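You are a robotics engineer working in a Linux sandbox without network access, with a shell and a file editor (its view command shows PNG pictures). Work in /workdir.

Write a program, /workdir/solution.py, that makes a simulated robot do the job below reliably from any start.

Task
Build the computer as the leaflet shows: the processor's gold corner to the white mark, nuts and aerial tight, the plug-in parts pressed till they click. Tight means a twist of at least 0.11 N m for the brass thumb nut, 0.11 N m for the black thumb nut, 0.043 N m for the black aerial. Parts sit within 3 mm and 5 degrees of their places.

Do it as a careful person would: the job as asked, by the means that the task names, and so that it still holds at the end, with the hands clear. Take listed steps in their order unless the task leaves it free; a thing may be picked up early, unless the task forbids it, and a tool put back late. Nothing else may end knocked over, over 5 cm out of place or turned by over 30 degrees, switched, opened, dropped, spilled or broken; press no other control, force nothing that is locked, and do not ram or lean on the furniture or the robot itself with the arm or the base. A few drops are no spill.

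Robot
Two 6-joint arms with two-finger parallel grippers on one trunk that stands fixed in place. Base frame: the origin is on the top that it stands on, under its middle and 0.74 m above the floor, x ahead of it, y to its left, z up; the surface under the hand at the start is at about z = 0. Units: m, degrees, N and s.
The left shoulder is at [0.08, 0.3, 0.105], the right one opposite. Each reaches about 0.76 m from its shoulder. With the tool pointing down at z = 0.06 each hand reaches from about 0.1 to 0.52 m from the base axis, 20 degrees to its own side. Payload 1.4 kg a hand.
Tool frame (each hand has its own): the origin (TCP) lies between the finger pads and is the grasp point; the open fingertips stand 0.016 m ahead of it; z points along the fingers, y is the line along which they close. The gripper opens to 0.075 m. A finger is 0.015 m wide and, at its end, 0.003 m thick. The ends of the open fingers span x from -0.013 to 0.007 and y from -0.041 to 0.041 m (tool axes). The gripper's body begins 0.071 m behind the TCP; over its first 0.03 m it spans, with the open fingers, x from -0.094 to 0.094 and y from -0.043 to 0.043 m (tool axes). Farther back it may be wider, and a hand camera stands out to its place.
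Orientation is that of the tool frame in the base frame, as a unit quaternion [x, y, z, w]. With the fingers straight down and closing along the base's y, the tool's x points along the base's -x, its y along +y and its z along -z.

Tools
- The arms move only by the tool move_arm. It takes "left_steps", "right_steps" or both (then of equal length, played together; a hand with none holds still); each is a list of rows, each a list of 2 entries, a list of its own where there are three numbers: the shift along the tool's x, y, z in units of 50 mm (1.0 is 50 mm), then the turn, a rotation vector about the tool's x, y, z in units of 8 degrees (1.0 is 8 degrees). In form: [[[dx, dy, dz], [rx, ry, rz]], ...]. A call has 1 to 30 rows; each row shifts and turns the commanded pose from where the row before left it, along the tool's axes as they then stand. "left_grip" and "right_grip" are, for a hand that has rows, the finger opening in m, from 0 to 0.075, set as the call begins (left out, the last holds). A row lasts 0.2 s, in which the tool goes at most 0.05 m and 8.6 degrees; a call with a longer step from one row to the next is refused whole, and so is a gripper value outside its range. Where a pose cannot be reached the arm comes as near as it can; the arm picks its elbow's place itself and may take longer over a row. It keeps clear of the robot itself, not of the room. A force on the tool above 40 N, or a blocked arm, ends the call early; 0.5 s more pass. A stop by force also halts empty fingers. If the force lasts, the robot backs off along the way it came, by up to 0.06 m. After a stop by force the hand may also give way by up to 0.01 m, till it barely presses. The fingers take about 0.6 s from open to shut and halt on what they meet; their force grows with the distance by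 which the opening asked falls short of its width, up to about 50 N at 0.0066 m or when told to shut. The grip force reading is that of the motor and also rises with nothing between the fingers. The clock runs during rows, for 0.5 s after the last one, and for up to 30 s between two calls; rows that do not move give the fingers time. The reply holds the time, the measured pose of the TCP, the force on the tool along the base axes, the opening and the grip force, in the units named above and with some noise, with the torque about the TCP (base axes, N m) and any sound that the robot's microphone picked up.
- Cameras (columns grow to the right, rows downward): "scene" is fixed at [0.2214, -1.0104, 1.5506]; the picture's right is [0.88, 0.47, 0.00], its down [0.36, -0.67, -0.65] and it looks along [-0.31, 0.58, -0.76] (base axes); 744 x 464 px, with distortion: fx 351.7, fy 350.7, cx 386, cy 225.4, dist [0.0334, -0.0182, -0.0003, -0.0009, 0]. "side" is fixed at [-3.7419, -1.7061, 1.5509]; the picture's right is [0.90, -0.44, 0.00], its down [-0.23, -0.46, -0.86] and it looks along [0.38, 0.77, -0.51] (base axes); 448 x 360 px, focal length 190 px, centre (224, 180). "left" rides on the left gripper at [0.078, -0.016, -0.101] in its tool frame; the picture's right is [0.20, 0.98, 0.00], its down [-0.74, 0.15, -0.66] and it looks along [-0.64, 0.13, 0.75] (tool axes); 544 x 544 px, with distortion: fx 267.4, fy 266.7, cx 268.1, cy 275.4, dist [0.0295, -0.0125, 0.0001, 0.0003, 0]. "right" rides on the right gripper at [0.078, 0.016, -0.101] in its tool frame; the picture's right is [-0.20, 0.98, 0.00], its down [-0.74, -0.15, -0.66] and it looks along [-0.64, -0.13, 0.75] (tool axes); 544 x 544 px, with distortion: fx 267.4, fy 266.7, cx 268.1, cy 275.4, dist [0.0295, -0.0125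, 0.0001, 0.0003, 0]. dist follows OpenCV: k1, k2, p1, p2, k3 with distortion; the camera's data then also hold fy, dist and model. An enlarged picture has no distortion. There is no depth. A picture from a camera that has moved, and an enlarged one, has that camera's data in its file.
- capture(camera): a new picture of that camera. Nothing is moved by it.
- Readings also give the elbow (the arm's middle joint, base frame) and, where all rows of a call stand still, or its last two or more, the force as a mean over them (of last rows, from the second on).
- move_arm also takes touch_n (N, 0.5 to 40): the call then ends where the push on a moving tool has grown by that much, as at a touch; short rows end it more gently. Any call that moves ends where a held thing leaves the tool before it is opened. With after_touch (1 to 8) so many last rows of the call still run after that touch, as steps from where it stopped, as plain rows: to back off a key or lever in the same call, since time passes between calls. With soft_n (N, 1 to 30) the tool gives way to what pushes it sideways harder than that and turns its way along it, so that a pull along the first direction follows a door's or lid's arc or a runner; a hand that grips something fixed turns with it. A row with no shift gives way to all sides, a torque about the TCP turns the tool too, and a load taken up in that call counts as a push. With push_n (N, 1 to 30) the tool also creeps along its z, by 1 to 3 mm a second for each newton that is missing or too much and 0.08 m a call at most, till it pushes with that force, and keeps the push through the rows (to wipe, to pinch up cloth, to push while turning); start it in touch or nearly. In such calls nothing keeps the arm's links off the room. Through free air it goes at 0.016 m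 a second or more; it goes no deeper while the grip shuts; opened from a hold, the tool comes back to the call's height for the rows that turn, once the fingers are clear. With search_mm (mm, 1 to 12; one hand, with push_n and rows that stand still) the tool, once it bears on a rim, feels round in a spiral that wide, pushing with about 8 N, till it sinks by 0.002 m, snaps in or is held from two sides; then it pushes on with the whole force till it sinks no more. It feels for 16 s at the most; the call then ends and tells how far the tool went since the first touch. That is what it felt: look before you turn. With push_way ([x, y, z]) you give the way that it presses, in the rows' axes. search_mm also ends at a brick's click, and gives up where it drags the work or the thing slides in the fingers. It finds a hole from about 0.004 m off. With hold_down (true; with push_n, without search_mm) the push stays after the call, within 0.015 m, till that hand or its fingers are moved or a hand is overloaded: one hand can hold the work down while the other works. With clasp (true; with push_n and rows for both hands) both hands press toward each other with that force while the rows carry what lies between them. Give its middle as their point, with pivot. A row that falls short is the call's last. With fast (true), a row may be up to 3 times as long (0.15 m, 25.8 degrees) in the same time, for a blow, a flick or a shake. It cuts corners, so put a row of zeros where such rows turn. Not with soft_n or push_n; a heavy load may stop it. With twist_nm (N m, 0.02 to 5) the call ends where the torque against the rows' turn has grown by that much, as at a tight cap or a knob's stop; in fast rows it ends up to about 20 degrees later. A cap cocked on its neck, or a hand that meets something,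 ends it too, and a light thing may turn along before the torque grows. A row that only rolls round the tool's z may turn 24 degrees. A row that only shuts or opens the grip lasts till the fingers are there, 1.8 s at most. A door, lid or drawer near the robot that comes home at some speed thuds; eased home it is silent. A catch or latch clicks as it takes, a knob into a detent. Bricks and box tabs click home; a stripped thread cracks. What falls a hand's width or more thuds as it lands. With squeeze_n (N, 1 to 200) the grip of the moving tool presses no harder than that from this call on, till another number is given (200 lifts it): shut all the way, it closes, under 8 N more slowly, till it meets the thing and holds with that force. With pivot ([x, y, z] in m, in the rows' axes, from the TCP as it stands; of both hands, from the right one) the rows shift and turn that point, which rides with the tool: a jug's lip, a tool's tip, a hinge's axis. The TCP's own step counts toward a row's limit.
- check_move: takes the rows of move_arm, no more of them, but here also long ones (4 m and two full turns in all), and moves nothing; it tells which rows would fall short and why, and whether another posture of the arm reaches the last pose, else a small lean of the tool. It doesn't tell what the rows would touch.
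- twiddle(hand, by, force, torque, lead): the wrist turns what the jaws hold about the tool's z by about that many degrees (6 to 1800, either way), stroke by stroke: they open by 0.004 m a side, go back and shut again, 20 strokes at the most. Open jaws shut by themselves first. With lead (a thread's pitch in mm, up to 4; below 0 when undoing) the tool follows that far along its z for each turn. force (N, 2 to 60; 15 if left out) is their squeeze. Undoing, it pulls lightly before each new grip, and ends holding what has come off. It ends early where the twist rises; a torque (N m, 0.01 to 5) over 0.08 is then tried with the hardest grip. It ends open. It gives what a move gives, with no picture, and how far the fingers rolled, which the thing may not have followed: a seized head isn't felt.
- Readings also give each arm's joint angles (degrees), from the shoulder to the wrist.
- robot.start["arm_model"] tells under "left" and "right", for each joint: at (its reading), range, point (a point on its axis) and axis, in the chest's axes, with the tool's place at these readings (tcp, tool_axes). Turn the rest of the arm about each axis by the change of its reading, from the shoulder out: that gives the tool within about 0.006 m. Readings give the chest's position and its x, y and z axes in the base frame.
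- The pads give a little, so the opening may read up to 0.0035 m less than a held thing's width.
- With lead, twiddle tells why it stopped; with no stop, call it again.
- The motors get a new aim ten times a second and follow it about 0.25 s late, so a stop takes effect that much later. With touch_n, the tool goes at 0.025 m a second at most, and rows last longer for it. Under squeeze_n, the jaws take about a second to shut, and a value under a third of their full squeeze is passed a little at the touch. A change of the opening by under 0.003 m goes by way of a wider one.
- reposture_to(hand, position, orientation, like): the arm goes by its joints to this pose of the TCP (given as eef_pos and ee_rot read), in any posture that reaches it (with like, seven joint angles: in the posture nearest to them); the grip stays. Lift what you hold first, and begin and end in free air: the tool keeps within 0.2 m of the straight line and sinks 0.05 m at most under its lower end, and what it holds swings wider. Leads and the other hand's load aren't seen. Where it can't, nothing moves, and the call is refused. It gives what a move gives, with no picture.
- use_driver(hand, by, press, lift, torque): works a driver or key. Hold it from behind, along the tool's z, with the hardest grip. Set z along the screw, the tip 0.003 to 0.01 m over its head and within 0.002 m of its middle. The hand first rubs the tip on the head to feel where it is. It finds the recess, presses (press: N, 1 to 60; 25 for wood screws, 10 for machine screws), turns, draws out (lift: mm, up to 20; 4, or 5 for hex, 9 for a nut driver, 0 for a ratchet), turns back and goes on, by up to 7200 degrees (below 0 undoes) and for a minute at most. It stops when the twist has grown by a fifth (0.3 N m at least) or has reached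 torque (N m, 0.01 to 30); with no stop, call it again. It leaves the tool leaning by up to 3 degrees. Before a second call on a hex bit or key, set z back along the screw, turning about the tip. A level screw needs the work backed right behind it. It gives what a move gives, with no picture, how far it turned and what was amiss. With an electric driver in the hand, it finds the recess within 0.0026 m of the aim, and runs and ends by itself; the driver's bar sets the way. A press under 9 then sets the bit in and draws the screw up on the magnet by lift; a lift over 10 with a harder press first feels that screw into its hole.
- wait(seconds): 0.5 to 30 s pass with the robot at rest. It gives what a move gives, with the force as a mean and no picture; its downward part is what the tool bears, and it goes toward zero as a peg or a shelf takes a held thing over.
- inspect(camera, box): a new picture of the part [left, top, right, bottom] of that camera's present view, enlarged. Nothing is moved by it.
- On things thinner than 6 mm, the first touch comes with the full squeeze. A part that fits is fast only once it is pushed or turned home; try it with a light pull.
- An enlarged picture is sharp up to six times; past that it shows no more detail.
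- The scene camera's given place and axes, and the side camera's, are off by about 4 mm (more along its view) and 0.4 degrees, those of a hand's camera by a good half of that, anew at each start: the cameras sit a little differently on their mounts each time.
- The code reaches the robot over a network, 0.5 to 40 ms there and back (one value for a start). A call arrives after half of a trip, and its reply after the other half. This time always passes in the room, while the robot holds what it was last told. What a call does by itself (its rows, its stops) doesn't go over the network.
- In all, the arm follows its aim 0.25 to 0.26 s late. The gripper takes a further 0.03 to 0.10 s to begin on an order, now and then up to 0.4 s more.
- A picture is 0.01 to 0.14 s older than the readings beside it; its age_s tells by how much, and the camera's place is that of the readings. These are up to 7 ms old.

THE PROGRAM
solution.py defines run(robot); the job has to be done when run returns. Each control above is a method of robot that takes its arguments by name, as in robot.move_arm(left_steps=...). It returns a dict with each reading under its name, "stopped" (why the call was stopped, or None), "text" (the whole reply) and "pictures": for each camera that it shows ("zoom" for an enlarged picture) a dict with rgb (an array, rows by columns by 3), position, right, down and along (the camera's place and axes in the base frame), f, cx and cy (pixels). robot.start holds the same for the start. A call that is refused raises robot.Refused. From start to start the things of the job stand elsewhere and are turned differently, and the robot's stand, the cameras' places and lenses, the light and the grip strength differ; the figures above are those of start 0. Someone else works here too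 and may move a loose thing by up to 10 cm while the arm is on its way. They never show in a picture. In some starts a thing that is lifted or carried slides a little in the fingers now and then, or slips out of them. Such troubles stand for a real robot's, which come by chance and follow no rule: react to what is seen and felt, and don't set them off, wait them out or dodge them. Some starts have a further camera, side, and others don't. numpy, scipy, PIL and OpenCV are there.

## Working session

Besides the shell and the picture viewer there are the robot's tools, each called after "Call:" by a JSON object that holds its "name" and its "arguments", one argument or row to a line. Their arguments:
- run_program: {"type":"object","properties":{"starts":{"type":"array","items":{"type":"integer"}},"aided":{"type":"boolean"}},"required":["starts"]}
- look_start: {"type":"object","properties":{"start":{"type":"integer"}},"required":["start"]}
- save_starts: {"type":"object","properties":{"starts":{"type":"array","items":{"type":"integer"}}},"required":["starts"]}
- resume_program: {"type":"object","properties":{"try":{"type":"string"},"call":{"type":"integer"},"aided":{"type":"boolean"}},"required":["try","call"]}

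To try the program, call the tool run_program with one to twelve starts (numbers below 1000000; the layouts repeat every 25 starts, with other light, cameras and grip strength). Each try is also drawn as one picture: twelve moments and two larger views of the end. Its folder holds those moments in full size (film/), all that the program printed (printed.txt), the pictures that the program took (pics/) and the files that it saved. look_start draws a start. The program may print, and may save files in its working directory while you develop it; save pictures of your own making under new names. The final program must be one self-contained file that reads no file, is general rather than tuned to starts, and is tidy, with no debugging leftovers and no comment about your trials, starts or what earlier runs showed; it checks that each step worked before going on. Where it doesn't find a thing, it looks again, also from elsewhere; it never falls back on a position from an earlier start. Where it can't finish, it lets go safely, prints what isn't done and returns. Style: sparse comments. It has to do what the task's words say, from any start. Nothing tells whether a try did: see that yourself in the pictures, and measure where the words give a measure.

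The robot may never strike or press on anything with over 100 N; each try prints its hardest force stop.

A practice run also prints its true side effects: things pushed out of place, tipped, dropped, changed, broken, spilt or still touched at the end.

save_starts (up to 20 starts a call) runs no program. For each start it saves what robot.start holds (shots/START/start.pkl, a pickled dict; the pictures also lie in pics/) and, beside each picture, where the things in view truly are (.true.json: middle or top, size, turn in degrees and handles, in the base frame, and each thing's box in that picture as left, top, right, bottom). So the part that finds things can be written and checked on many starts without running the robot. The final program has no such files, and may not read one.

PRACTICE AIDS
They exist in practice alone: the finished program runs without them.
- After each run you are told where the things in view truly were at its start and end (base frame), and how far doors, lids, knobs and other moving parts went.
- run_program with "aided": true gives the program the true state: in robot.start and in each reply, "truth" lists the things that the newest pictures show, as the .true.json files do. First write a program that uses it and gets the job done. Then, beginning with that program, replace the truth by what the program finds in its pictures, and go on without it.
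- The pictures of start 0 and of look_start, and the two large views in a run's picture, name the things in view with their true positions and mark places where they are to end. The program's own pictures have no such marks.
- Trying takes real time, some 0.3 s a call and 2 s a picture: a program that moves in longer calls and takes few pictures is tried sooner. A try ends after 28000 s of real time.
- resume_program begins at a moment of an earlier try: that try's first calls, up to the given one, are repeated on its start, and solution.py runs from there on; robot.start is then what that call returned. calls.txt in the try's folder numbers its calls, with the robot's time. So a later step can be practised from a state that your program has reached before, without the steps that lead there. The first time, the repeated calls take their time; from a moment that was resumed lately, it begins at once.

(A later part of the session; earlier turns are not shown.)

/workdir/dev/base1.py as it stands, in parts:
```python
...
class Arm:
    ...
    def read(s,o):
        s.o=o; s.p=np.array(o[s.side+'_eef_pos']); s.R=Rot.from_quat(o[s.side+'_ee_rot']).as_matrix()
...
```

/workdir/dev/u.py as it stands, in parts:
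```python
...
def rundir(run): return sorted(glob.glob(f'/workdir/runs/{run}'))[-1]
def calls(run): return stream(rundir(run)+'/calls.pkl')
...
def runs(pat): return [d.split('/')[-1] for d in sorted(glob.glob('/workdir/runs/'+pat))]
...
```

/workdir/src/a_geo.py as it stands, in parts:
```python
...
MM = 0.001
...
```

```bash
cd /workdir; cat src/f_arm.py
```

```text
# ---------------------------------------------------------------- arms

SLACK = np.array([0.6, 0.6, 0.08]) * DEG
FRICTION = 0.28 * DEG
ROW_GRAIN = np.repeat([0.1 * MM, 0.01 * DEG], 3)
ROW_UNITS = np.repeat([50 * MM, 8 * DEG], 3)
CRAMPED, ROOMY = 140, 190  # mm from the arm's foot


class Trouble(Exception):
    """A step did not go as it should."""


class Arm:
    def __init__(self, robot, side, things):
        self.robot, self.side, self.things = robot, side, things
        self.outward = 1 if side == "left" else -1
        self.chain = Chain(robot.start["arm_model"][side], np.array(robot.start["chest position"]))
        self.calibration = Calibration(self.chain)
        self.shift = np.eye(4)
        self.trim = np.zeros(6)
        self.heard = ""
        self.parked = False
        self.absorb(robot.start)
        self.command, self.aim = self.joints, self.chain.forward(self.joints)
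        picture = robot.start["pictures"][side]
        axes = Rotation.from_matrix(np.array([picture["right"], picture["down"], picture["along"]]).T)
        self.mount = inv(self.chain.forward(self.joints)) @ pose(picture["position"], axes.as_matrix())
        self.lens = View(picture, np.eye(4))

    def absorb(self, reply):
        reading = pose(reply[f"{self.side}_eef_pos"], Rotation.from_quat(reply[f"{self.side}_ee_rot"]).as_matrix())
        rounded = np.array(reply[f"{self.side}_joint angles"])[MOVING_JOINTS] * DEG
        exact = self.chain.inverse(reading, rounded)
        self.joints = rounded if exact is None else exact
        self.opening = reply[f"{self.side}_opening"]
        self.force = np.array(reply[f"{self.side}_contact_force"])
        self.torque = np.array(reply[f"{self.side}_ft_torque"])
        self.heard += reply.get("text", "")
        self.refresh()

    def refresh(self):
        self.place = self.shift @ self.calibration.tool(self.joints)

    def load(self):
        return [thing for thing in self.things if thing.base is self]

    def surroundings(self, *without):
        return [thing for thing in self.things if thing.place is not None and thing.base is not self and thing not in without]

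    def solve(self, tool, seed=None):
        joints = self.calibration.joints(inv(self.shift) @ tool, seed)
        return joints if joints is not None and self.chain.margin(joints) > 0 else None

    def eased(self, tool):
        """Joint angles for a pose, with the tool leaning outward as far as that takes."""
        axis = unit(np.cross(tool[:3, 3] - self.chain.points[0], UP))
        for lean in range(0, 75, 3):
            joints = self.solve(pose(tool[:3, 3], rot(axis * lean * DEG) @ tool[:3, :3]))
            if joints is not None and self.chain.margin(joints) > 1.5:
                return joints
        return None

    def between(self, stations, pace, swing=7):
        """Joint angles through the stations, at most pace millimetres and swing degrees a row."""
        path = []
        for a, b in zip(stations, stations[1:]):
            speed = max(np.linalg.norm(self.chain.jacobian(joints)[:3] @ (b - a)) for joints in (a, (a + b) / 2, b))
            turn = max(np.linalg.norm(self.chain.jacobian(joints)[3:] @ (b - a)) for joints in (a, b))
            count = int(max(speed / MM / pace, turn / DEG / swing, np.abs(b - a).max() / DEG / (1.3 * swing))) + 1
            path += [a + (b - a) * (k + 1) / count for k in range(count)]
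        return path

    def rows(self, path):
        """The rows along a path and the pose that they add up to; the robot rounds them, so each makes up for the last."""
        rows, aim = [], self.aim
        for last, joints in zip([self.command, *path], path):
            step = (twist_between(aim, self.chain.forward(joints)) / ROW_GRAIN).round() * ROW_GRAIN * (not np.allclose(last, joints))
            rows.append((step / ROW_UNITS).reshape(2, 3).tolist())
            aim = nudged(aim, step)
        return {f"{self.side}_steps": rows}, aim

    def allows(self, stations):
        """Whether the arm stays clear of the robot itself on its way through the stations."""
        path = self.between([self.command, *stations], 40, 20)
        path = path[::-1 - len(path) // 30][::-1]
        return "would meet" not in self.robot.check_move(**self.rows(path)[0])["text"]

    def send(self, stations, pace=30, rest=2, grip=None, **options):
        """Commands the joints through the stations."""
        path = self.between([self.command, *stations], pace, 21 if options.get("fast") else 7)
        path += [[self.command, *stations][-1]] * rest
        if grip is not None:
            options[f"{self.side}_grip"] = float(np.clip(grip * MM, 0, 0.075))
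        while path:
            rows, aim = self.rows(path[:30])
            reply = self.robot.move_arm(**rows, **options)
            self.command, self.aim, path = path[:30][-1], aim, path[30:]
            self.absorb(reply)
            if reply["stopped"] or "out of reach" in reply["text"]:
                self.regain()
                path[:1] = self.between([self.command, *path[:1]], pace)
            for part in self.load():
                if self.opening < 3 * MM:
                    part.base = part.local = None
                    raise Trouble(f"the {part.name} slipped out of the fingers")
            if reply["stopped"] and (self.load() or "left the tool" not in reply["stopped"]):
                raise Trouble(f"the {self.side} arm was stopped")

    def regain(self):
        """Makes the commanded pose known again, as a stop of either arm resets it."""
        self.command, self.aim = self.joints, self.chain.forward(self.joints)
        with contextlib.suppress(self.robot.Refused):
            self.absorb(self.robot.reposture_to(hand=self.side, position=self.aim[:3, 3].tolist(),
                                                orientation=Rotation.from_matrix(self.aim[:3, :3]).as_quat().tolist(),
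                                                like=np.insert(self.joints / DEG, 2, 0).tolist()))

    def go(self, *tools, **options):
        """Moves in straight lines through the poses."""
        stations, last = [], self.shift @ self.calibration.tool(self.command - self.trim)
        for tool in tools:
            step = twist_between(last, tool)
            count = int(max(np.linalg.norm(step[:3]) / (10 * MM), np.linalg.norm(step[3:]) / (6.8 * DEG))) + 1
            for k in range(count):
                stations.append(self.solve(nudged(last, step * (k + 1) / count), (stations or [self.command])[-1]))
                if stations[-1] is None:
                    raise Trouble(f"the {self.side} arm cannot reach that far")
            last = tool
        self.send([joints + self.trim for joints in stations], **options)

    def grip(self, opening, **options):
        self.send([], rest=5, grip=opening, **options)

    def climb(self, joints, height, straight=False):
        """Joint angles on the way up to a height, which unless straight swings away from the arm's own foot."""
        tool, stations = self.shift @ self.calibration.tool(joints), [joints]
        start, outward = tool[2, 3] / MM, unit((tool[:3, 3] - self.chain.points[0]) * [1, 1, 0])
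        if start < height:
            for level in np.linspace(start, height, int((height - start) / 20) + 2)[1:]:
                aside = 0 if straight else np.clip(2 * (level - max(start, 60)), 0, max(ROOMY - self.radius(tool[:3, 3]), 0))
                swing = rot(np.cross(outward, UP) * np.clip(-outward @ tool[:3, 2], 0, 0.25 * aside * DEG))
                stations.append(self.eased(pose(tool[:3, 3] + (outward * aside + UP * (level - start)) * MM, swing @ tool[:3, :3])))
        return [station for station in stations if station is not None]

    def approach(self, tool):
        """Joint angles on the way down to a pose, if there are any."""
        low, high = self.solve(tool), self.eased(raised(tool, 45))
        return [] if low is None or high is None else [*self.climb(high, 180)[::-1], low]

    def swept(self, stations, points):
        """Where points of the hand, and the wrist's motor, pass on the way through the stations."""
        return np.vstack([np.vstack([apply(self.calibration.tool(joints), points), self.chain.motor(joints)[::2]])
                          for joints in self.between([stations[0], *stations], 15)])

    def travel(self, tool, grip=None):
        """Goes up, over whatever is in the way, and down to the pose."""
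        if self.parked:
            self.regain()
        self.shift = np.eye(4)
        self.refresh()
        goal = self.solve(tool)
        goal = self.eased(tool) if goal is None else goal
        if goal is None:
            raise Trouble(f"the {self.side} arm cannot reach that far")
        points = np.vstack([hand_points(0.075)[::3], *(apply(part.local, part.shape.points) for part in self.load())])
        for height in (90, 120, 150, 180, 220, 260):
            up, down = self.climb(self.joints, height), self.climb(goal, height)
            swept = self.swept([up[-1], down[-1]], points)
            if swept[:, 2].min() > 60 * MM and clearance(swept, self.surroundings()) > 22 and self.allows([*up, down[-1]]):
                break
        self.trim = self.sag(goal) - self.drag(goal)
        self.parked = False
        pace = 30 if min(self.radius(end[:3, 3]) for end in (self.place, tool)) > CRAMPED else 12
        legs = [(up[1:], 0, None), (down[::-1], 3, grip)] if grip and up[1:] else [(up[1:] + down[::-1], 3, grip)]
        for stations, rest, opening in legs:
            self.send([joints + self.trim for joints in stations], pace, rest, opening)

    def strain(self, joints, force, point):
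        """The offsets of the joints' commands that exert an upward force at a point in the tool's axes."""
        lever = self.chain.forward(joints)[:3, :3] @ point
        return self.chain.jacobian(joints).T @ np.r_[UP, np.cross(lever, UP)] * force / STIFFNESS

    def drag(self, joints):
        """The offsets of the joints' commands that overcome their friction on the way up."""
        return FRICTION * np.tanh(2 * np.linalg.solve(self.chain.jacobian(joints), np.r_[UP, 0, 0, 0]))

    def sag(self, joints):
        return sum((self.strain(joints, part.weight, part.local[:3, 3]) for part in self.load()), np.zeros(6))

    def steer(self, tool, point, free=True):
        """Trims the command so that a point in the tool's axes comes to rest where it would with the tool at this pose."""
        miss = apply(tool, point) - apply(self.place, point)
        turn = rotvec(tool[:3, :3] @ self.place[:3, :3].T)
        turn = (turn - turn.clip(-SLACK, SLACK)) * [free, free, 1]
        wanted = np.r_[miss.clip(-4 * MM, 4 * MM) * [1, 1, 0.8 * free] - np.cross(turn, self.place[:3, :3] @ point), turn]
        self.trim = (self.trim + 0.7 * np.linalg.solve(self.chain.jacobian(self.joints), wanted)).clip(-5 * DEG, 5 * DEG)
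        return miss / MM

    def settle(self, tool, point, heights, free=True):
        """Comes down to a pose in small steps, which keeps the joints' friction on one side; returns the last miss."""
        for height in heights:
            self.go(raised(tool, height), pace=6, rest=1)
            miss = self.steer(raised(tool, height), point, free)
            note("  settle", height, -miss, -rotvec(tool[:3, :3] @ self.place[:3, :3].T) / DEG, self.force)
            if not free and miss[2] < -2:
                break
        return miss

    def arrive(self, tool, point, tolerance):
        """Comes to rest at a pose, as nearly as it can without bearing on anything; returns the miss."""
        miss, sunk = self.settle(tool, point, [0]), 0
        for _ in range(7):
            sunk -= miss[2]
            if np.abs(miss).max() < tolerance or sunk > 14:
                break
            if miss[2] > tolerance:
                self.go(raised(tool, 7), pace=6, rest=0)
            miss = self.settle(tool, point, [0])
        return np.abs(miss).max()

    def above(self, tool, point):
        return (apply(self.place, point) - apply(tool, point))[2] / MM

    def press(self, tool, point, force):
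        """Pushes straight down at a point in the tool's axes; returns how far that stays above its place."""
        joints = self.solve(raised(tool, self.above(tool, point)), self.joints)
        self.send([joints + self.trim + self.strain(joints, -force, point)], pace=4, rest=1)
        note("  press", force, (apply(self.place, point) - apply(tool, point)) / MM, -rotvec(tool[:3, :3] @ self.place[:3, :3].T) / DEG, self.force)
        return self.above(tool, point)

    def look(self, points=None, box=None):
        """A view from the hand's camera, enlarged round the points if any are given."""
        camera = self.place @ self.mount
        if points is not None:
            size = len(self.lens.rgb)
            pixels = self.lens.pixels(apply(inv(camera), points)).clip(0, size)
            half = np.clip(np.ptp(pixels, axis=0).max() / 2 + 25, 60, size / 2)
            middle = np.clip((pixels.min(0) + pixels.max(0)) / 2, half, size - half)
            box = np.r_[middle - half, middle + half].round().tolist() if half < 0.4 * size else None
        if box is None:
            view = View(self.robot.capture(camera=self.side)["pictures"][self.side], camera)
        else:
            view = View(self.robot.inspect(camera=self.side, box=box)["pictures"]["zoom"], camera)
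        view.mask_hand(self.mount, self.opening)
        view.arm, view.joints = self, self.joints
        return view

    def learn(self, view, thing, fit):
        """Improves the calibration by a sight of a thing that stands level and still."""
        level = at(*fit.place[:2, 3] / MM, thing.height, yaw_of(fit.place))
        self.calibration.add(thing.name, level, spread(30, 30, 1, 0.1, 0.1, 10), view.joints,
                             self.mount @ inv(view.camera) @ fit.place, fit.info)
        self.refresh()

    def calibrate_mount(self):
        self.grip(60)
        view = View(self.robot.inspect(camera=self.side, box=[170, 190, 370, 390])["pictures"]["zoom"], np.eye(4))
        fit = fit_edges([view], finger_shape(self.opening), inv(self.mount), spread(2, 2, 2, 0.25, 0.25, 0.25), 7)
        if fit.share > 0.4:
            self.mount = inv(fit.place)

    def viewpoint(self, point, distance, yaw, lean):
        """The tool's pose that puts a point in the part of the picture which the fingers leave free."""
        tool = hand_pose(0, 0, 0, yaw, lean)
        for _ in range(3):
            tool[:3, 3] = point - tool[:3, :3] @ apply(self.mount, unit(np.array([0, -0.5, 1])) * distance * MM)
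            joints = self.eased(tool)
            tool = tool if joints is None else self.shift @ self.calibration.tool(joints)
        return tool

    def radius(self, point):
        return np.linalg.norm((point - self.chain.points[0])[:2]) / MM

    def bearing(self, point):
        return np.arctan2(*(point - self.chain.points[0])[1::-1]) / DEG

    def polar(self, radius, bearing, height, lean=0, twist=0):
        return pose(self.chain.points[0] * [1, 1, 0], rot(UP * bearing * DEG)) @ hand_pose(radius, 0, height, twist, lean)

    def park(self):
        if not self.parked:
            self.travel(self.polar(200, 40 * self.outward, 200, 12))
        self.parked = True
```

```bash
cd /workdir; cat py; cat dev/u.py; cat dev/t_plan.py; grep -n "def nut" -A16 src/c_things.py
```

```text
#!/bin/bash
# run stdin with dev utils loaded
cd /workdir/dev; (echo "from u import *"; cat) > /workdir/dev/_tmp$$.py; python /workdir/dev/_tmp$$.py "$@"; rm /workdir/dev/_tmp$$.py
import pickle,cv2,numpy as np,glob
def load(run):
    L=pickle.load(open(glob.glob(f'/workdir/runs/{run}*/log.pkl')[0],'rb'))
    for e in L:
        if 'png' in e: e['cam']['rgb']=cv2.imdecode(e['png'],1)[...,::-1].copy()
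    return L
def show(ims,out='a',cols=3,labels=None,scale=1,gamma=1):
    h=max(i.shape[0] for i in ims);w=max(i.shape[1] for i in ims);cols=min(cols,len(ims))
    W=np.zeros((h*((len(ims)+cols-1)//cols),w*cols,3),np.uint8)
    for k,i in enumerate(ims):
        i=np.ascontiguousarray(i).copy()
        if i.ndim==2: i=np.dstack([i]*3).copy()
        if gamma!=1: i=(255*(i/255.)**gamma).astype(np.uint8)
        if labels is not None: cv2.putText(i,str(labels[k]),(3,14),0,0.5,(255,255,0),1)
        W[h*(k//cols):h*(k//cols)+i.shape[0],w*(k%cols):w*(k%cols)+i.shape[1]]=i
    if scale!=1: W=cv2.resize(W,None,fx=scale,fy=scale,interpolation=cv2.INTER_AREA if scale<1 else cv2.INTER_CUBIC)
    cv2.imwrite(f'/workdir/tmp/{out}.png',W[...,::-1])
for _f in sorted(glob.glob('/workdir/src/[a-y]_*.py')): exec(compile(open(_f).read(),_f,'exec'))
np.set_printoptions(suppress=True,linewidth=200,precision=3)
def camT(c): return pose(c['position'],Rotation.from_matrix(np.array([c['right'],c['down'],c['along']]).T).as_matrix())
def V(e): return View(e['cam'],camT(e['cam']))
def draw(v,items,k=1,gamma=.8,crop=None):
    im=cv2.resize((255*(v.rgb/255.)**gamma).astype(np.uint8),None,fx=k,fy=k,interpolation=cv2.INTER_CUBIC)
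    for n,(s,p) in enumerate(items):
        pts,_=v.outline(s,p,[Thing('',it[0],local=it[1]) for m,it in enumerate(items) if m!=n])
        for x,y in (v.project(apply(p,pts))+.5)*k-.5:
            cv2.circle(im,(int(x*16),int(y*16)),10,[(255,0,0),(255,0,255),(0,255,0),(255,255,0),(0,255,255)][n%5],-1,cv2.LINE_AA,4)
    return im
def rectify(v,place,z,x0,x1,y0,y1,k=6,grid=10,axes='xy',gamma=.7):
    a,b=np.meshgrid(np.arange(x0,x1,1/k),np.arange(y1,y0,-1/k))
    P={'xy':np.dstack([a,b,z+0*a]),'xz':np.dstack([a,z+0*a,b]),'yz':np.dstack([z+0*a,a,b])}[axes]
    px=v.project(apply(place,P*MM)).astype(np.float32)
    im=cv2.remap((255*(v.rgb/255.)**gamma).astype(np.uint8),px,None,cv2.INTER_CUBIC); o=im.copy()
    for x in range(int(np.ceil(x0/grid)*grid),int(x1),grid): cv2.line(o,(int((x-x0)*k),0),(int((x-x0)*k),9999),(255,255,0),1)
    for y in range(int(np.ceil(y0/grid)*grid),int(y1),grid): cv2.line(o,(0,int((y1-y)*k)),(9999,int((y1-y)*k)),(255,255,0),1)
    im=cv2.addWeighted(im,.7,o,.3,0)
    for x in range(int(np.ceil(x0/grid)*grid),int(x1),grid): cv2.putText(im,str(x),(int((x-x0)*k)+1,im.shape[0]-3),0,.4,(255,0,0),1)
    for y in range(int(np.ceil(y0/grid)*grid),int(y1),grid): cv2.putText(im,str(y),(1,int((y1-y)*k)-2),0,.4,(255,0,0),1)
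    return im
def truth(e,name,n=0):
    t=[t for t in e['truth'] if t['name']==name][n]
    return at(t['centre'][0]*1000,t['centre'][1]*1000,t['foot_top_z'][0]*1000,t['yaw']+90)
def tw(t): return np.r_[t[:3]/MM,t[3:]/DEG].round(2)
def tri(obs):
    A=np.zeros((3,3));b=np.zeros(3);rs=[]
    for v,place,px in obs:
        c=inv(place)@v.camera; r=unit(c[:3,:3]@np.r_[(np.array(px)-v.centre)/v.focal,1]); M=np.eye(3)-np.outer(r,r);A+=M;b+=M@c[:3,3];rs.append((M,c[:3,3]))
    p=np.linalg.solve(A,b); return (p/MM).round(1),np.round([np.linalg.norm(M@(p-c))/MM for M,c in rs],1)
def visible(v,shape,place,others=()):
    eye=(inv(place)@v.camera)[:3,3]; points=shape.edges(eye)
    keep=np.flatnonzero(v.shows(v.project(apply(place,points))))
    keep=keep[~shape.hides(eye,points[keep],-0.04*MM)]
    for other,op in others:
        into=inv(op)@place; keep=keep[~other.hides(apply(into,eye),apply(into,points[keep]),0.4*MM)]
    return keep,eye
def bundle(make,par,groups,fixed=(),reaches=(2,1.2,.8,.5,.3,0,0),sig=2.0,arg=False,quiet=False):
    """groups: dicts with views, place, anchor, prior, others(optional, relative to place)"""
    names=[k for k in par if k not in fixed]; p0=dict(par); n=len(names)
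    for reach in reaches:
        cache={}
        def shapes(v):
            key=getattr(v,'arg',None) if arg else None
            if key not in cache:
                mk=(lambda p:make(p,key)) if arg else make
                cache[key]=(mk(par),[mk({**par,k:par[k]+1e-5}) for k in names])
            return cache[key]
        data=[]
        for g in groups:
            parts=[]
            for v in g['views']:
                S,D=shapes(v)
                keep,eye=visible(v,S,g['place'],g.get('others',()))
                if len(keep)<3: continue
                pts=S.edges(eye)[keep]; px,nr=v.normals(g['place'],pts,S.tangents[keep])
                depth=np.median(apply(inv(v.camera)@g['place'],pts)[:,2]); span=float(np.clip(reach*MM*v.focal[0]/depth,2.5,60))
                J=v.jacobian(g['place'],pts,nr)
                G=np.array([((d.edges(eye)[keep]-pts)/1e-5*J[:,:3]).sum(1) for d in D]).T
                parts.append((*v.steps(px,nr,int(span)+2),J,G,np.full(len(pts),span/2)))
            data.append([np.concatenate(x) for x in zip(*parts)])
        dp=np.zeros(n); tws=[np.zeros(6) for g in groups]
        for shrink in .85**np.arange(8):
            H=np.eye(n)/sig**2; b=np.array([p0[k]-par[k] for k in names])/sig**2; st=[]
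            for g,(off,w,J,G,wd),t in zip(groups,data,tws):
                aim,tr=match(off,w,J@t+G@dp,np.maximum(wd*shrink,.8)); g['share']=np.mean(tr>.4); g['rms']=np.sqrt(np.sum(tr*(aim-J@t-G@dp)**2)/tr.sum()); tr=tr/1.5**2
                A=(J.T*tr)@J+g['prior']; g['info']=A; a=J.T@(tr*aim)+g['prior']@twist_between(g['place'],g['anchor']); B=(J.T*tr)@G
                Ai=np.linalg.inv(A); H+=(G.T*tr)@G-B.T@Ai@B; b+=G.T@(tr*aim)-B.T@Ai@a; st.append((Ai,a,B))
            dp=np.linalg.solve(H,b); tws=[Ai@(a-B@dp) for Ai,a,B in st]
        for k,d in zip(names,dp): par[k]+=d
        for g,t in zip(groups,tws): g['place']=nudged(g['place'],t)
    sd=np.sqrt(np.diag(np.linalg.inv(H)))
    if not quiet:
        print(', '.join(f'{k}={par[k]:.2f}'+(f'(±{s:.1f})' if s>.15 else '') for k,s in zip(names,sd)))
        print('share',np.round([g['share'] for g in groups],2)[:30],'rms',np.round(np.mean([g['rms'] for g in groups]),2))
    return par
NOM={s:pose([.0782,-k*.0162,-.1003],Rotation.from_matrix(np.array([[k*.2028,.9792,0],[-.7385,k*.1527,-.6566],[-.643,k*.1336,.7542]]).T).as_matrix()) for s,k in (('left',1),('right',-1))}
def loadv(run):
    L=load(run); M=dict(NOM)
    for side in M:
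        es=[e for e in L if e['tag']=='finger' and e['side']==side]
        if es: M[side]=inv(fit_edges([View(es[3]['cam'],np.eye(4))],finger_shape(es[3]['opening']),inv(NOM[side]),spread(2,2,2,.25,.25,.25),7).place)
    for e in L:
        e['v']=V(e); e['mount']=M[e['side']]; e['v'].mask_hand(M[e['side']],e['opening'])
    return L
def find(L,name,n=0):
    out={}
    for e in L:
        for t in e['truth']:
            if t['name']==name: out[tuple(t['centre'])]=at(t['centre'][0]*1000,t['centre'][1]*1000,t['foot_top_z'][0]*1000,t['yaw']+90)
    return list(out.values())[n] if n is not None else list(out.values())
def pairs(L,tag):
    es=[e for e in L if e['tag']==tag]
    return [(a,b) for a,b in zip(es[::2],es[1::2])]
def stream(path):
    out=[]
    with open(path,'rb') as f:
        while True:
            try: out.append(pickle.load(f))
            except EOFError: return out
def rundir(run): return sorted(glob.glob(f'/workdir/runs/{run}'))[-1]
def calls(run): return stream(rundir(run)+'/calls.pkl')
def kept(run): return stream(rundir(run)+'/keep.pkl')
def loadc(run):
    L=loadv(run); obs=[o for o in pickle.load(open('/workdir/tmp/obs.pkl','rb')) if o['run']==run]
    s=pickle.load(open(f"/workdir/shots/{run.split('start')[1]}/start.pkl",'rb'))
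    for side in NOM:
        cal=Calibration(Chain(s['arm_model'][side],np.array([0,0,.105])))
        for o in obs:
            if o['side']==side: cal.add(o['tag'],o['P']@at(z=3*(o['tag']=='frame')),spread(1,1,1,.1,.1,.3),cal.chain.inverse(o['tool']),o['mount']@o['rel'],o['info'])
        for e in L:
            if e['side']==side: e['tool']=cal.tool(cal.chain.inverse(pose(e['p'],e['R']))); e['v'].camera=e['tool']@e['mount']; e['cal']=cal
    return L
def groups_for(tag,name,S,runs=(1,4,20),n=0,off=np.eye(4),prior=(2,2,1.5,.25,.25,2)):
    G=[]
    for r in runs:
        L=loadc(f'008_start{r}')
        for a,b in pairs(L,tag):
            P=min(find(L,name,None),key=lambda P:np.linalg.norm(b['v'].project(P[:3,3])-272))@off
            f=fit_edges([b['v']],S,P,spread(*prior),4)
            G.append(dict(views=[b['v']],place=f.place,anchor=P,prior=spread(*prior)))
    return G
class FakeRobot:
    def __init__(s,n=1): s.start=pickle.load(open(f'/workdir/shots/{n}/start.pkl','rb'))
def layout(n):
    import json
    out={}
    for t in {(t['name'],tuple(t['centre'])):t for f in glob.glob(f'/workdir/shots/{n}/pics/000_*.true.json') for t in json.load(open(f))['things'] if 'centre' in t and 'foot_top_z' in t}.values():
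        out.setdefault(t['name'],[]).append(at(t['centre'][0]*1000,t['centre'][1]*1000,t['foot_top_z'][0]*1000,t['yaw']+90))
    return out
def picmap(run):
    fs=sorted((int(p.split('/')[-1].split('_')[0]),p) for p in glob.glob(rundir(run)+'/pics/*.png'))
    ks=[c[0] for c in calls(run) if c[1] in ('capture','inspect') and 'pictures' in c[3]]
    return dict(zip(ks[::-1],[p for n,p in fs][::-1]))
def views(run, only=None):
    d=rundir(run); C={c[0]:c for c in calls(run)}; out=[]
    pics=picmap(run)
    ks=[k for k in kept(run) if k['tag']=='view']; off=0
    for k in ks:
        if only is not None and k['call'] not in only: continue
        o=C[k['call']][3]; p=dict(list(o['pictures'].values())[0]); p['rgb']=cv2.imread(pics[k['call']+off])[...,::-1]
        v=View(p,k['camera']); v.mask_hand(k['mount'],k['opening']); v.__dict__.update({a:b for a,b in k.items() if a!='camera'}); v.truth=o.get('truth'); out.append(v)
    return out
def tp(t): return tw(np.r_[t[:3, 3], rotvec(t)])
class Replay:
    class Refused(Exception): pass
    def __init__(s,run):
        s.C=calls(run); s.k=0; s.pics=picmap(run); s.start=s.fill(0); s.truth={}
        for c in s.C:
            for t in c[3].get('truth') or []: s.truth.setdefault(t['name'],{})[tuple(np.round(t['centre'][:2],2))]=at(t['centre'][0]*1000,t['centre'][1]*1000,t['foot_top_z'][0]*1000,t['yaw']+90)
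    def fill(s,k):
        o=s.C[k][3]
        for n,p in o.get('pictures',{}).items():
            f=s.pics.get(k); p['rgb']=cv2.imread(f)[...,::-1] if f else np.zeros((544,544,3),np.uint8)
        return o
    def __getattr__(s,name):
        def call(**kw):
            if name=='check_move': return {'text':''}
            if name in('capture','inspect'):
                s.k+=1
                while s.C[s.k][1] not in ('capture','inspect'): s.k+=1
            else:
                while s.k+1<len(s.C) and s.C[s.k+1][1] not in ('capture','inspect'): s.k+=1
                if s.C[s.k][1] in ('capture','inspect'): raise EOFError
            return s.fill(s.k)
        return call
def note(*a): print(*[np.round(x, 2).tolist() if isinstance(x, (np.ndarray, float)) else x for x in a])

SHAPES={t.name:t.shape for t in Scene(FakeRobot()).things}
def overlay(v,names=None,k=1):
    its=[(SHAPES[n],p) for n,p,h in v.things if p is not None and n in SHAPES and n!='robot' and (names is None or n in names)]
    return draw(v,its,k)[::-1,::-1]
def peek(run,cs=None,last=6,names=None,raw=False,out='a',cols=3,scale=1,gamma=.8):
    ks=[k['call'] for k in kept(run) if k['tag']=='view']; vs=views(run,cs or ks[-last:])
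    after={k['view']:k for k in kept(run) if k['tag']=='after'}
    for v in vs:
        if v.call in after: v.things=after[v.call]['things']; v.camera=after[v.call]['camera']
    show([(255*(v.rgb[::-1,::-1]/255.)**gamma).astype(np.uint8) if raw else overlay(v,names) for v in vs],labels=[v.call for v in vs],out=out,cols=cols,scale=scale)
def track(run,side):
    C=calls(run); s=C[0][3]; ch=Chain(s['arm_model'][side],np.array(s['chest position']))
    rd=lambda o:pose(o[side+'_eef_pos'],Rotation.from_quat(o[side+'_ee_rot']).as_matrix())
    T=rd(s); out=[]
    for n,name,kw,o in C[1:]:
        if side+'_steps' in kw and name=='move_arm':
            for a,b in kw[side+'_steps']: T=T@pose(np.array(a)*.05,rot(np.array(b)*8*DEG))
            q0=np.array(o[side+'_joint angles'])[MOVING_JOINTS]*DEG
            out.append((n,ch.inverse(T,q0)/DEG,ch.inverse(rd(o),q0)/DEG,q0/DEG,o))
    return ch,out
def staged(n,cls=None):
    job=(cls or Job)(FakeRobot(n)); L=layout(n)
    def P(name,k=0,z=None):
        p=L[name][k].copy()
        if z is not None: p[2,3]=z*MM
        return p
    for t,name in ((job.frame,'computer frame'),(job.board,'main board'),(job.processor,'processor'),(job.sink,'heat sink'),(job.fan,'cooling fan'),(job.supply,'power supply')):
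        if name in L: t.put(P(name,0,t.height))
    for ts,name in ((job.brass,'brass thumb nut'),(job.black,'black thumb nut')):
        for k,t in enumerate(ts):
            if k<len(L.get(name,[])): t.put(P(name,k))
    job.frame.put(at(350,0,6.5))
    m=max(L['memory stick'],key=lambda p:p[1,3]); job.stand.put(m@at(0,-66,-8))
    return job
def aviews(run,cs):
    vs=views(run,cs); after={k['view']:k for k in kept(run) if k['tag']=='after'}
    for v in vs:
        v.before=v.things; v.camera0=v.camera
        if v.call in after: v.things=after[v.call]['things']; v.camera=after[v.call]['camera']
    return vs
def placeof(v,name,k=None):
    c=[(h,p) for n,p,h in v.things if n==name and p is not None]
    return max(c,key=lambda c:c[0])[1] if k is None else c[k][1]
def crop(v,point,half=45,size=400,items=(),gamma=.7):
    import copy
    c=v.project(point); k=size/(2*half); w=copy.copy(v)
    M=np.array([[k,0,-k*(c[0]-half)],[0,k,-k*(c[1]-half)]])
    w.rgb=cv2.warpAffine(v.rgb,M,(size,size),flags=cv2.INTER_CUBIC); w.clear=cv2.warpAffine(v.clear,M,(size,size),flags=0)
    w.focal=v.focal*k; w.centre=v.centre*k+M[:,2]
    return draw(w,list(items),1,gamma)[::-1,::-1]
def tagged(run,step,tag):
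    import re
    out=[];on=False
    for l in open(rundir(run)+'/log.txt'):
        if '=====' in l: on=step in l
        m=re.match(r'\[(\d+)\] '+tag,l)
        if on and m: out.append(int(m.group(1)))
    return out
def runs(pat): return [d.split('/')[-1] for d in sorted(glob.glob('/workdir/runs/'+pat))]
def drops(pat='024_*'):
    import re
    out=[]
    for r in runs(pat):
        C=calls(r); L=open(rundir(r)+'/log.txt').read()
        for m in re.finditer(r'\[(\d+)\] DROP (.*?) \((.*?)\)',L):
            c=int(m[1]); name=m[2]
            dv=[int(x) for x in re.findall(r'\[(\d+)\] dropview',L) if int(x)>c][:4]
            p=np.array(m[3].split()[:3],float)
            ts={(tuple(t['centre'])):t for k in dv for t in C[k][3].get('truth') or [] if all(w in t['name'] for w in name.split())}
            t=min(ts.values(),key=lambda t:np.linalg.norm(np.array(t['centre'][:2])*1000-p[:2])-t['tilt']*3,default=None)
            out.append(dict(run=r,name=name,p=p*MM,calls=dv,centre=np.array(t['centre']),tilt=t['tilt'],yaw=t['yaw']))
    return out
def scat(sets,cols=3,size=330):
    """sets: (x,y,(x0,x1,y0,y1),label[,colourflag])"""
    ims=[]
    for x,y,(x0,x1,y0,y1),label,*c in sets:
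        im=np.full((size,size,3),255,np.uint8); P=lambda x,y:(int((x-x0)/(x1-x0)*size),int(size-(y-y0)/(y1-y0)*size))
        for k in range(9): cv2.line(im,(k*size//8,0),(k*size//8,size),(225,)*3); cv2.line(im,(0,k*size//8),(size,k*size//8),(225,)*3)
        cv2.line(im,P(x0,0),P(x1,0),(120,)*3); cv2.line(im,P(0,y0),P(0,y1),(120,)*3); cv2.rectangle(im,(0,0),(size-1,size-1),0)
        for i,(a,b) in enumerate(zip(x,y)): cv2.circle(im,P(np.clip(a,x0,x1),np.clip(b,y0,y1)),1 if len(x)>200 else 3,[(0,0,220),(220,0,0),(0,160,0),(200,140,0),(160,0,160),(0,160,160)][int(c[0][i])%6 if c else 0],-1)
        cv2.putText(im,f'{label} x{x0:g}..{x1:g} y{y0:g}..{y1:g}',(4,14),0,.42,0); ims.append(im)
    while len(ims)%cols: ims.append(ims[0]*0)
    cv2.imwrite('/workdir/tmp/a.png',np.vstack([np.hstack(ims[i:i+cols]) for i in range(0,len(ims),cols)])[...,::-1])
def entries():
    E=pickle.load(open('/workdir/tmp/entry.pkl','rb'))
    for e in E: e['others']=[Thing(n,SHAPES[n],local=p) for n,p,h in e['views'][-1].things if p is not None and not h and n in SHAPES and n!='robot']
    return E
def lit(e):
    import copy
    vs=[copy.copy(v) for v in e['views']]
    for v in vs: v.image=cv2.GaussianBlur(v.rgb.astype(np.float32),(0,0),0.7)
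    return vs
def err(e,place): return rot(-UP*yaw_of(e['tool'])*DEG)@(place-e['true'])[:3,3]/MM
def jobat(run,call):
    """the job's state at the last view before a call"""
    k=[k for k in kept(run) if k['tag']=='after' and k['call']<=call][-1]; job=Job(FakeRobot())
    job.things+=[Thing('support',(rest_shape() if p[2,3]>.02 else block_shape())) for n,p,h in k['things'][len(job.things):]]
    for t,(n,p,h) in zip(job.things,k['things']): t.put(p)
    return job
FakeRobot.check_move=lambda s,**k:{'text':''}
def track(run,side):
    C=calls(run); s=C[0][3]; ch=Chain(s['arm_model'][side],np.array(s['chest position']))
    rd=lambda o:pose(o[side+'_eef_pos'],Rotation.from_quat(o[side+'_ee_rot']).as_matrix())
    T=rd(s); out=[]
    for n,name,kw,o in C[1:]:
        if name=='reposture_to' and kw['hand']==side: T=pose(kw['position'],Rotation.from_quat(kw['orientation']).as_matrix())
        if side+'_steps' in kw and name=='move_arm' and 'text' in o:
            for a,b in kw[side+'_steps']: T=T@pose(np.array(a)*.05,rot(np.array(b)*8*DEG))
            q0=np.array(o[side+'_joint angles'])[MOVING_JOINTS]*DEG
            a,b=ch.inverse(T,q0),ch.inverse(rd(o),q0)
            if a is not None and b is not None: out.append((n,a/DEG,b/DEG,q0/DEG,o))
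    return ch,out
from u import *
import u,sys,time
FakeRobot.check_move=lambda s,**k:{'text':''}
N=[]; u.note=lambda *a:N.append(a)
D=pickle.load(open("/workdir/tmp/drops.pkl","rb")); k=int(sys.argv[1])
for i in [i for i,d in enumerate(D) if len(sys.argv)<3 or str(i) in sys.argv[2:] or any(w in d['name'] for w in sys.argv[2:])][k::2]:
    P=pickle.load(open(f'/workdir/tmp/found{i}.pkl','rb'))
    if i in (47,57,63,22): continue
    d=D[i]; vs=views(d['run'],d['calls']); job=Job(FakeRobot())
    job.things+=[Thing('support',(rest_shape() if p[2,3]>.02 else block_shape())) for n,p,h in vs[0].things[len(job.things):]]
    for t,(n,p,h) in zip(job.things,vs[0].things): t.put(p)
    name,arm,part,h,base,seat=[s[:6] for s in job.steps() if s[2].name==d['name'] and s[2].place is None][-1]
    part.put(part.shape.rested(P[0])); t=time.time(); out=[]
    if h.turns: h=dataclasses.replace(h,leans=h.leans[3:4])
    for _ in range(6):
        try: grip,start,end=job.plan(arm,part,h,base.place@seat)
        except Trouble: out.append('NONE'); break
        T=start@grip.tool; up=lambda p:'xyz'[np.abs(p[2,:3]).argmax()].upper() if p[2,np.abs(p[2,:3]).argmax()]>0 else 'xyz'[np.abs(p[2,:3]).argmax()]
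        out.append(f"[{N[-1][2].sum():.0f}/{N[-1][2][0]:.0f} n{N[-1][-2]}] {up(start)} w{grip.width:g} t{np.arccos(-.99999*T[2,2])/DEG:.0f}"+('' if end.final else f">{np.arccos(-.99999*(end.place@grip.tool)[2,2])/DEG:.0f} {'well' if end.base else ''}"))
        if end.final: break
        part.put(end.place,end.base)
    print(i,d['name'][:7],d['tilt'],' '.join(out),round(time.time()-t),'s',flush=True)
121:def nut_shape(tint):
122-    shape = Shape(0.8, ROUND).rod(0, 0, 10.6, 5.1, 15).tinted(tint).circle(0, 0, 2.25, 15).rod(0, 0, 6, 0, 5.1).circle(0, 0, 2.25, 0)
123-    return shape.painted("warm" if tint is GOLD else "dark", 0, 0, 12, 12, 15)
124-
125-
126-def stand_shape():
127-    shape = Shape(2.5).rect(0, 0, 169.7, 169.7, 7.3).solid(0, 0, 169.7, 169.7, 0, 7.3).painted("warm", -79, 0, 5, 156, 8)
128-    for y in (66, 30):
129-        shape.well(0, y, 134.5, 8.2, 3.75, 8, 26)
130-    for x in (24, 66):
131-        shape.well(x, -38, 11.6, 72, 3.7, 8, 24)
132-    return shape.well(-64, -12, 6.4, 13.8, 3.65, 8, 16).well(-16, -38, 2.8, 42, 3.7, 8, 18.5)
133-
134-
135-def memory_shape():
136-    shape = Shape(2.5, 180).box(0, 0, 126.9, 6.95, 7.5, 34).tinted(RED).box(0, 0, 133, 1.7, 0, 31)
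137-    shape.spacing = 0.25
```

```bash
cd /workdir; cat src/g_scene.py
```

```text
# ---------------------------------------------------------------- finding things

TABLE = np.array([[0.03, -0.62], [0.58, 0.62]])
LEAFLET = 0.52
SCAN = ((260, 25, 200), (160, 45, 145), (160, -15, 145), (160, -70, 145), (260, -5, 200), (260, -45, 200))
LEVEL = spread(20, 20, 1.5, 0.3, 0.3, 10)


class Scene:
    """What stands where."""

    def __init__(self, robot):
        self.frame = Thing("frame", frame_shape(), 8)
        self.stand = Thing("parts stand", stand_shape())
        self.board = Thing("main board", board_shape(), 23.6, 2.5)
        self.processor = Thing("processor", processor_shape(), 16)
        self.sink = Thing("heat sink", sink_shape(), weight=1.0)
        self.fan = Thing("fan", fan_shape())
        self.supply = Thing("power supply", supply_shape(), weight=3.5)
        self.brass = [Thing("brass nut", nut_shape(GOLD)) for _ in range(2)]
        self.black = [Thing("black nut", nut_shape(BLACK)) for _ in range(2)]
        self.memory = [Thing("memory stick", memory_shape(), base=self.stand, local=at(0, y, 8)) for y in (66, 30)]
        self.disks = [Thing("disk", disk_shape(), weight=1.0, base=self.stand, local=at(x, -38, 8)) for x in (24, 66)]
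        self.card = Thing("network card", card_shape(), base=self.stand, local=at(-16, -38, 8) @ pose(rotation=rot([0, -3 * DEG, 0])))
        self.stick = Thing("boot stick", stick_shape(), base=self.stand, local=at(-64, -12, 8))
        self.aerial = Thing("aerial", aerial_shape(), base=self.stand, local=at(-64, -62, 8))
        self.fixture = Thing("robot", fixture_shape(), local=np.eye(4))
        self.things = [self.frame, self.stand, self.board, self.processor, self.sink, self.fan, self.supply, *self.brass,
                       *self.black, *self.memory, *self.disks, self.card, self.stick, self.aerial, self.fixture]
        self.homes = {thing: thing.local for thing in self.things if thing.base is self.stand}
        self.supports = {self.board: rest_shape(), self.processor: block_shape()}
        self.left, self.right = (Arm(robot, side, self.things) for side in ("left", "right"))

    def around(self, thing):
        return [other for other in self.things if other is not thing and other.place is not None
                and np.linalg.norm(other.place[:3, 3] - thing.place[:3, 3]) < 0.25]

    def fit(self, views, thing, prior, reach, anchor=None):
        return fit_edges(views, thing.shape, thing.place, prior, reach, self.around(thing), anchor)

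    def detail(self, view, thing):
        return view.detail(thing.shape, thing.place, [other for other in self.around(thing) if other.base is not thing])

    def search(self, views, thing, area=TABLE, prior=LEVEL, count=12):
        """The best fit of a thing that stands anywhere in the area, if there is a good one."""
        before, best = (thing.base, thing.local), None
        taken = [other for other in self.things if other is not thing and other.base is None and other.place is not None
                 and other.shape.paint]
        places, grain = candidates(views, thing.shape, thing.height * MM, area, count, taken)
        for place in places:
            thing.put(place)
            for view in sorted(views, key=lambda view: -self.detail(view, thing))[:2]:
                thing.put(place)
                fit = self.fit([view], thing, prior, 4 * grain)
                thing.put(fit.place)
                fit.view = view
                if (fit.merit > (best.merit if best else 0.38) and self.detail(view, thing) > 0.35
                        and colour_share(view, thing.shape, fit.place) > 0.45
                        and clearance(apply(fit.place, thing.shape.centre[None]), taken) > 3):
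                    best = fit
        thing.base, thing.local = before
        return best

    def find_frame(self, arm, view):
        """Finds the frame in a view whose tilt is not yet known."""
        camera = view.camera
        for tilt in sorted(np.mgrid[-6:7:3, -6:7:3].reshape(2, -1).T, key=np.linalg.norm):
            view.camera = pose(camera[:3, 3], rot(np.r_[tilt, 0] * DEG) @ camera[:3, :3])
            fit = self.search([view], self.frame, prior=spread(30, 30, 15, 3, 3, 10), count=3)
            if fit and fit.share > 0.75:
                arm.learn(view, self.frame, fit)
                return True
        return False

    def calibrate(self, arm):
        """Looks round the table, and at the frame from several sides; returns the views of the table."""
        arm.travel(arm.polar(260, 0, 200))
        arm.calibrate_mount()
        views = self.scan(arm)
        if not self.find_frame(arm, views[-1]):
            arm.travel(arm.polar(220, -40 * arm.outward, 210))
            if not self.find_frame(arm, arm.look()):
                raise Trouble("the frame is not to be seen")
        for x, y, twist, lean in ((-40, -40, 0, 25), (-40, -30, 70, 0), (-40, -30, -70, 0), (-60, 10, 20, 5)):
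            self.frame.put(arm.calibration.marks[self.frame.name][0])
            point = apply(self.frame.place, np.array([x, y + 30 * arm.outward, 0]) * MM)
            arm.travel(arm.viewpoint(point, 240, arm.bearing(point) + twist, lean))
            view = arm.look()
            fit = self.fit([view], self.frame, spread(10, 10, 5, 2, 2, 3), 15)
            if fit.share > 0.7:
                arm.learn(view, self.frame, fit)
        arm.park()
        return views

    def scan(self, arm, turn=0):
        views = []
        for radius, bearing, height in SCAN:
            arm.travel(arm.polar(radius, (bearing + turn) * arm.outward, height), grip=75)
            views.append(arm.look())
        return views

    def survey(self):
        views = self.calibrate(self.left) + self.calibrate(self.right)
        self.left.calibration.agree(self.frame.name, self.frame.place)
        for thing in (self.board, self.stand, self.supply, self.sink, self.fan, self.processor, *self.brass, *self.black):
            for view in views:
                view.camera = view.arm.calibration.tool(view.joints) @ view.arm.mount
            large = thing in (self.board, self.stand)
            fit = self.search(views, thing, prior=spread(20, 20, 5, 1, 1, 10) if large else LEVEL)
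            if fit:
                thing.put(fit.place)
                if large:
                    fit.view.arm.learn(fit.view, thing, fit)
                    thing.put(fit.view.arm.calibration.marks[thing.name][0])
            note("found", thing.name, fit and fit.merit, fit and tp(thing.place))
        for nuts in (self.brass, self.black):
            nuts.sort(key=lambda nut: 0 if nut.place is None else -self.right.radius(nut.place[:3, 3]))

    def refine(self, views, thing, place):
        """Fits a thing to each view by itself, as no camera's pose is exact, and merges the fits."""
        lever = thing.shape.radius / MM * DEG
        thing.put(place)
        for reach in (2.5 + 4 * lever, 2.5, 2):
            prior = about(pose(thing.shape.centre), np.eye(4), spread(*[reach] * 3, *[reach / lever] * 3))
            fits = [self.fit([view], thing, prior, reach) for view in views]
            weights = [np.linalg.inv(np.linalg.inv(fit.info + prior) + np.linalg.inv(prior) / 8) for fit in fits]
            pull = sum(weight @ twist_between(thing.place, fit.place) for weight, fit in zip(weights, fits))
            thing.put(nudged(thing.place, np.linalg.solve(sum(weights), pull)))
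        fits = [self.fit([view], thing, spread(1, 1, 1, 0.4, 0.4, 0.4), 2) for view in views]
        count = sum(fit.count for fit in fits)
        coloured = np.mean([colour_share(view, thing.shape, fit.place) for view, fit in zip(views, fits)]) > 0.4
        return Fit(thing.place, count=count, merit=coloured * sum(fit.merit * fit.count for fit in fits) / (count + 10))

    def identify(self, views, thing, places):
        """The fits of a thing at the places and of their look-alikes, the best first."""
        fits = []
        for place, turn in itertools.product(places, thing.shape.lookalikes()):
            if not any(thing.shape.coincides(place @ turn, fit.place) for fit in fits):
                fits.append(self.refine(views, thing, place @ turn))
        return sorted(fits, key=lambda fit: (0.25 - fit.merit) * fit.count)

    def circle(self, arm, point, distance, points=None):
        """Views of a point from several sides, enlarged round the points if any are given."""
        aim, views = arm.polar(np.clip(arm.radius(point), 150, 430), arm.bearing(point), point[2] / MM)[:3, 3], []
        for twist, lean in ((70, 5), (0, 25), (0, 0), (-70, 5)):
            with contextlib.suppress(Trouble):
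                arm.travel(arm.viewpoint(aim, distance, arm.bearing(aim) + twist, lean), grip=75)
                views.append(arm.look(points))
        if not views:
            raise Trouble(f"the {arm.side} arm cannot look there")
        return views

    def examine(self, arm, thing, places):
        """Looks closely at the places, which lie together; tells whether the thing is there, and takes in how it lies."""
        shape, before = thing.shape, (thing.place, thing.base)
        views = self.circle(arm, apply(places[0], shape.centre), 215 + shape.radius / MM, apply(places[0], shape.points))
        fit = self.identify(views, thing, places)[0]
        note("examine", thing.name, fit.merit, fit.count, tp(fit.place))
        if fit.merit < 0.45:
            thing.put(*before)
        elif before[1] and shape.coincides(before[0], fit.place):
            thing.put(*before)
        else:
            thing.put(shape.rested(fit.place))
        return fit.merit >= 0.45

    def find(self, arm, thing):
        """Looks for a part that is not where it was: first nearby, then all over the arm's side of the table."""
        last = (arm if thing.place is None else thing).place[:3, 3] * [1, 1, 0]
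        grid = [arm.polar(radius, bearing, 0)[:3, 3] for radius, step in ((170, 45), (330, 25)) for bearing in range(-2 * step, 3 * step, step)]
        for point in [last] + sorted(grid, key=lambda point: np.linalg.norm(point - last)):
            thing.put(None)
            views = self.circle(arm, point, 270)
            fits = self.identify(views, thing, Hunt(views, thing.shape, arm.surroundings(self.fixture)).poses(point, 6))
            for _ in range(2):
                note("find", thing.name, *([fits[0].merit, fits[0].count, tp(fits[0].place)] if fits else []))
                thing.put(None)
                near = [fit for fit in fits if np.linalg.norm(apply(fit.place - fits[0].place, thing.shape.centre)) < thing.shape.radius]
                if near and near[0].merit > 0.4 and self.examine(arm, thing, [fit.place for fit in near[:4]]):
                    return
                fits = [fit for fit in fits if fit not in near]
        raise Trouble(f"the {thing.name} is not to be seen")

    def find_stand(self, arm, stand):
        for turn in (0, 12, -12):
            fit = self.search(self.scan(arm, turn), stand)
            if fit:
                stand.put(fit.place)
                return
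        raise Trouble(f"the {stand.name} is not to be seen")
```

```bash
cd /workdir; ./py <<'E'
import re,os
for r in runs('0[123]*'):
    d=rundir(r)
    if not os.path.exists(d+'/calls.pkl') or not os.path.exists(d+'/log.txt'): continue
    L=open(d+'/log.txt').read()
    if 'DROP' in L: continue
    ms=list(re.finditer(r'\[(\d+)\] RETRY the (.*?) (slipped out|was let fall)',L))
    if not ms: continue
    C=calls(r)
    for m in ms:
        c=int(m[1]); 
        while C[c][1]!='move_arm': c-=1
        side='left' if 'left_steps' in C[c][2] else 'right'
        sh=[int(x) for x in re.findall(r'\[(\d+)\] shut',L) if int(x)<=c][-1]
        print(r,m[2],'t',round(C[c][3]['t']),'dt',round(C[c][3]['t']-C[sh][3]['t'],1),np.array(C[sh][3][side+'_eef_pos'])//MM,(np.array(C[c][3][side+'_eef_pos'])-C[sh][3][side+'_eef_pos'])//MM,'ok' if 'built' in open(d+'/printed.txt').read() else 'FAIL')
E
```

```text
020_start33 power supply t 373 dt 5.1 [ 124. -141.   43.] [38. 10. 81.] ok
020_start38 main board t 131 dt 5.5 [495. 261.  45.] [ -34. -112.   76.] ok
020_start6 power supply t 792 dt 7.5 [ 152. -237.   41.] [  99. -148.   83.] ok
022_start11 main board t 133 dt 5.2 [489. 265.  47.] [-19. -80.  77.] FAIL
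022_start34 black nut t 873 dt 2.7 [ 238. -316.   20.] [ 0. -1. 20.] FAIL
035_start101 main board t 134 dt 5.6 [487. 268.  46.] [ -41. -159.   52.] ok
035_start106 brass nut t 365 dt 9.2 [ 174. -320.   25.] [   1. -172.   48.] FAIL
035_start106 heat sink t 830 dt 4.9 [202. 220.  33.] [ 47. -41.  99.] FAIL
035_start109 power supply t 1198 dt 5.5 [ 169. -143.   42.] [58. 30. 98.] ok
035_start110 main board t 133 dt 5.9 [488. 281.  50.] [ -34. -162.   47.] FAIL
036_start113 main board t 133 dt 5.2 [495. 261.  44.] [ -29. -105.   50.] FAIL
036_start120 power supply t 1164 dt 8.6 [ 163. -216.   44.] [149.  99. 100.] ok
036_start121 brass nut t 330 dt 5.1 [ 211. -239.   22.] [51. 34. 93.] ok
037_start136 heat sink t 640 dt 3.7 [148. 197.  34.] [-1.  0. 22.] ok
```

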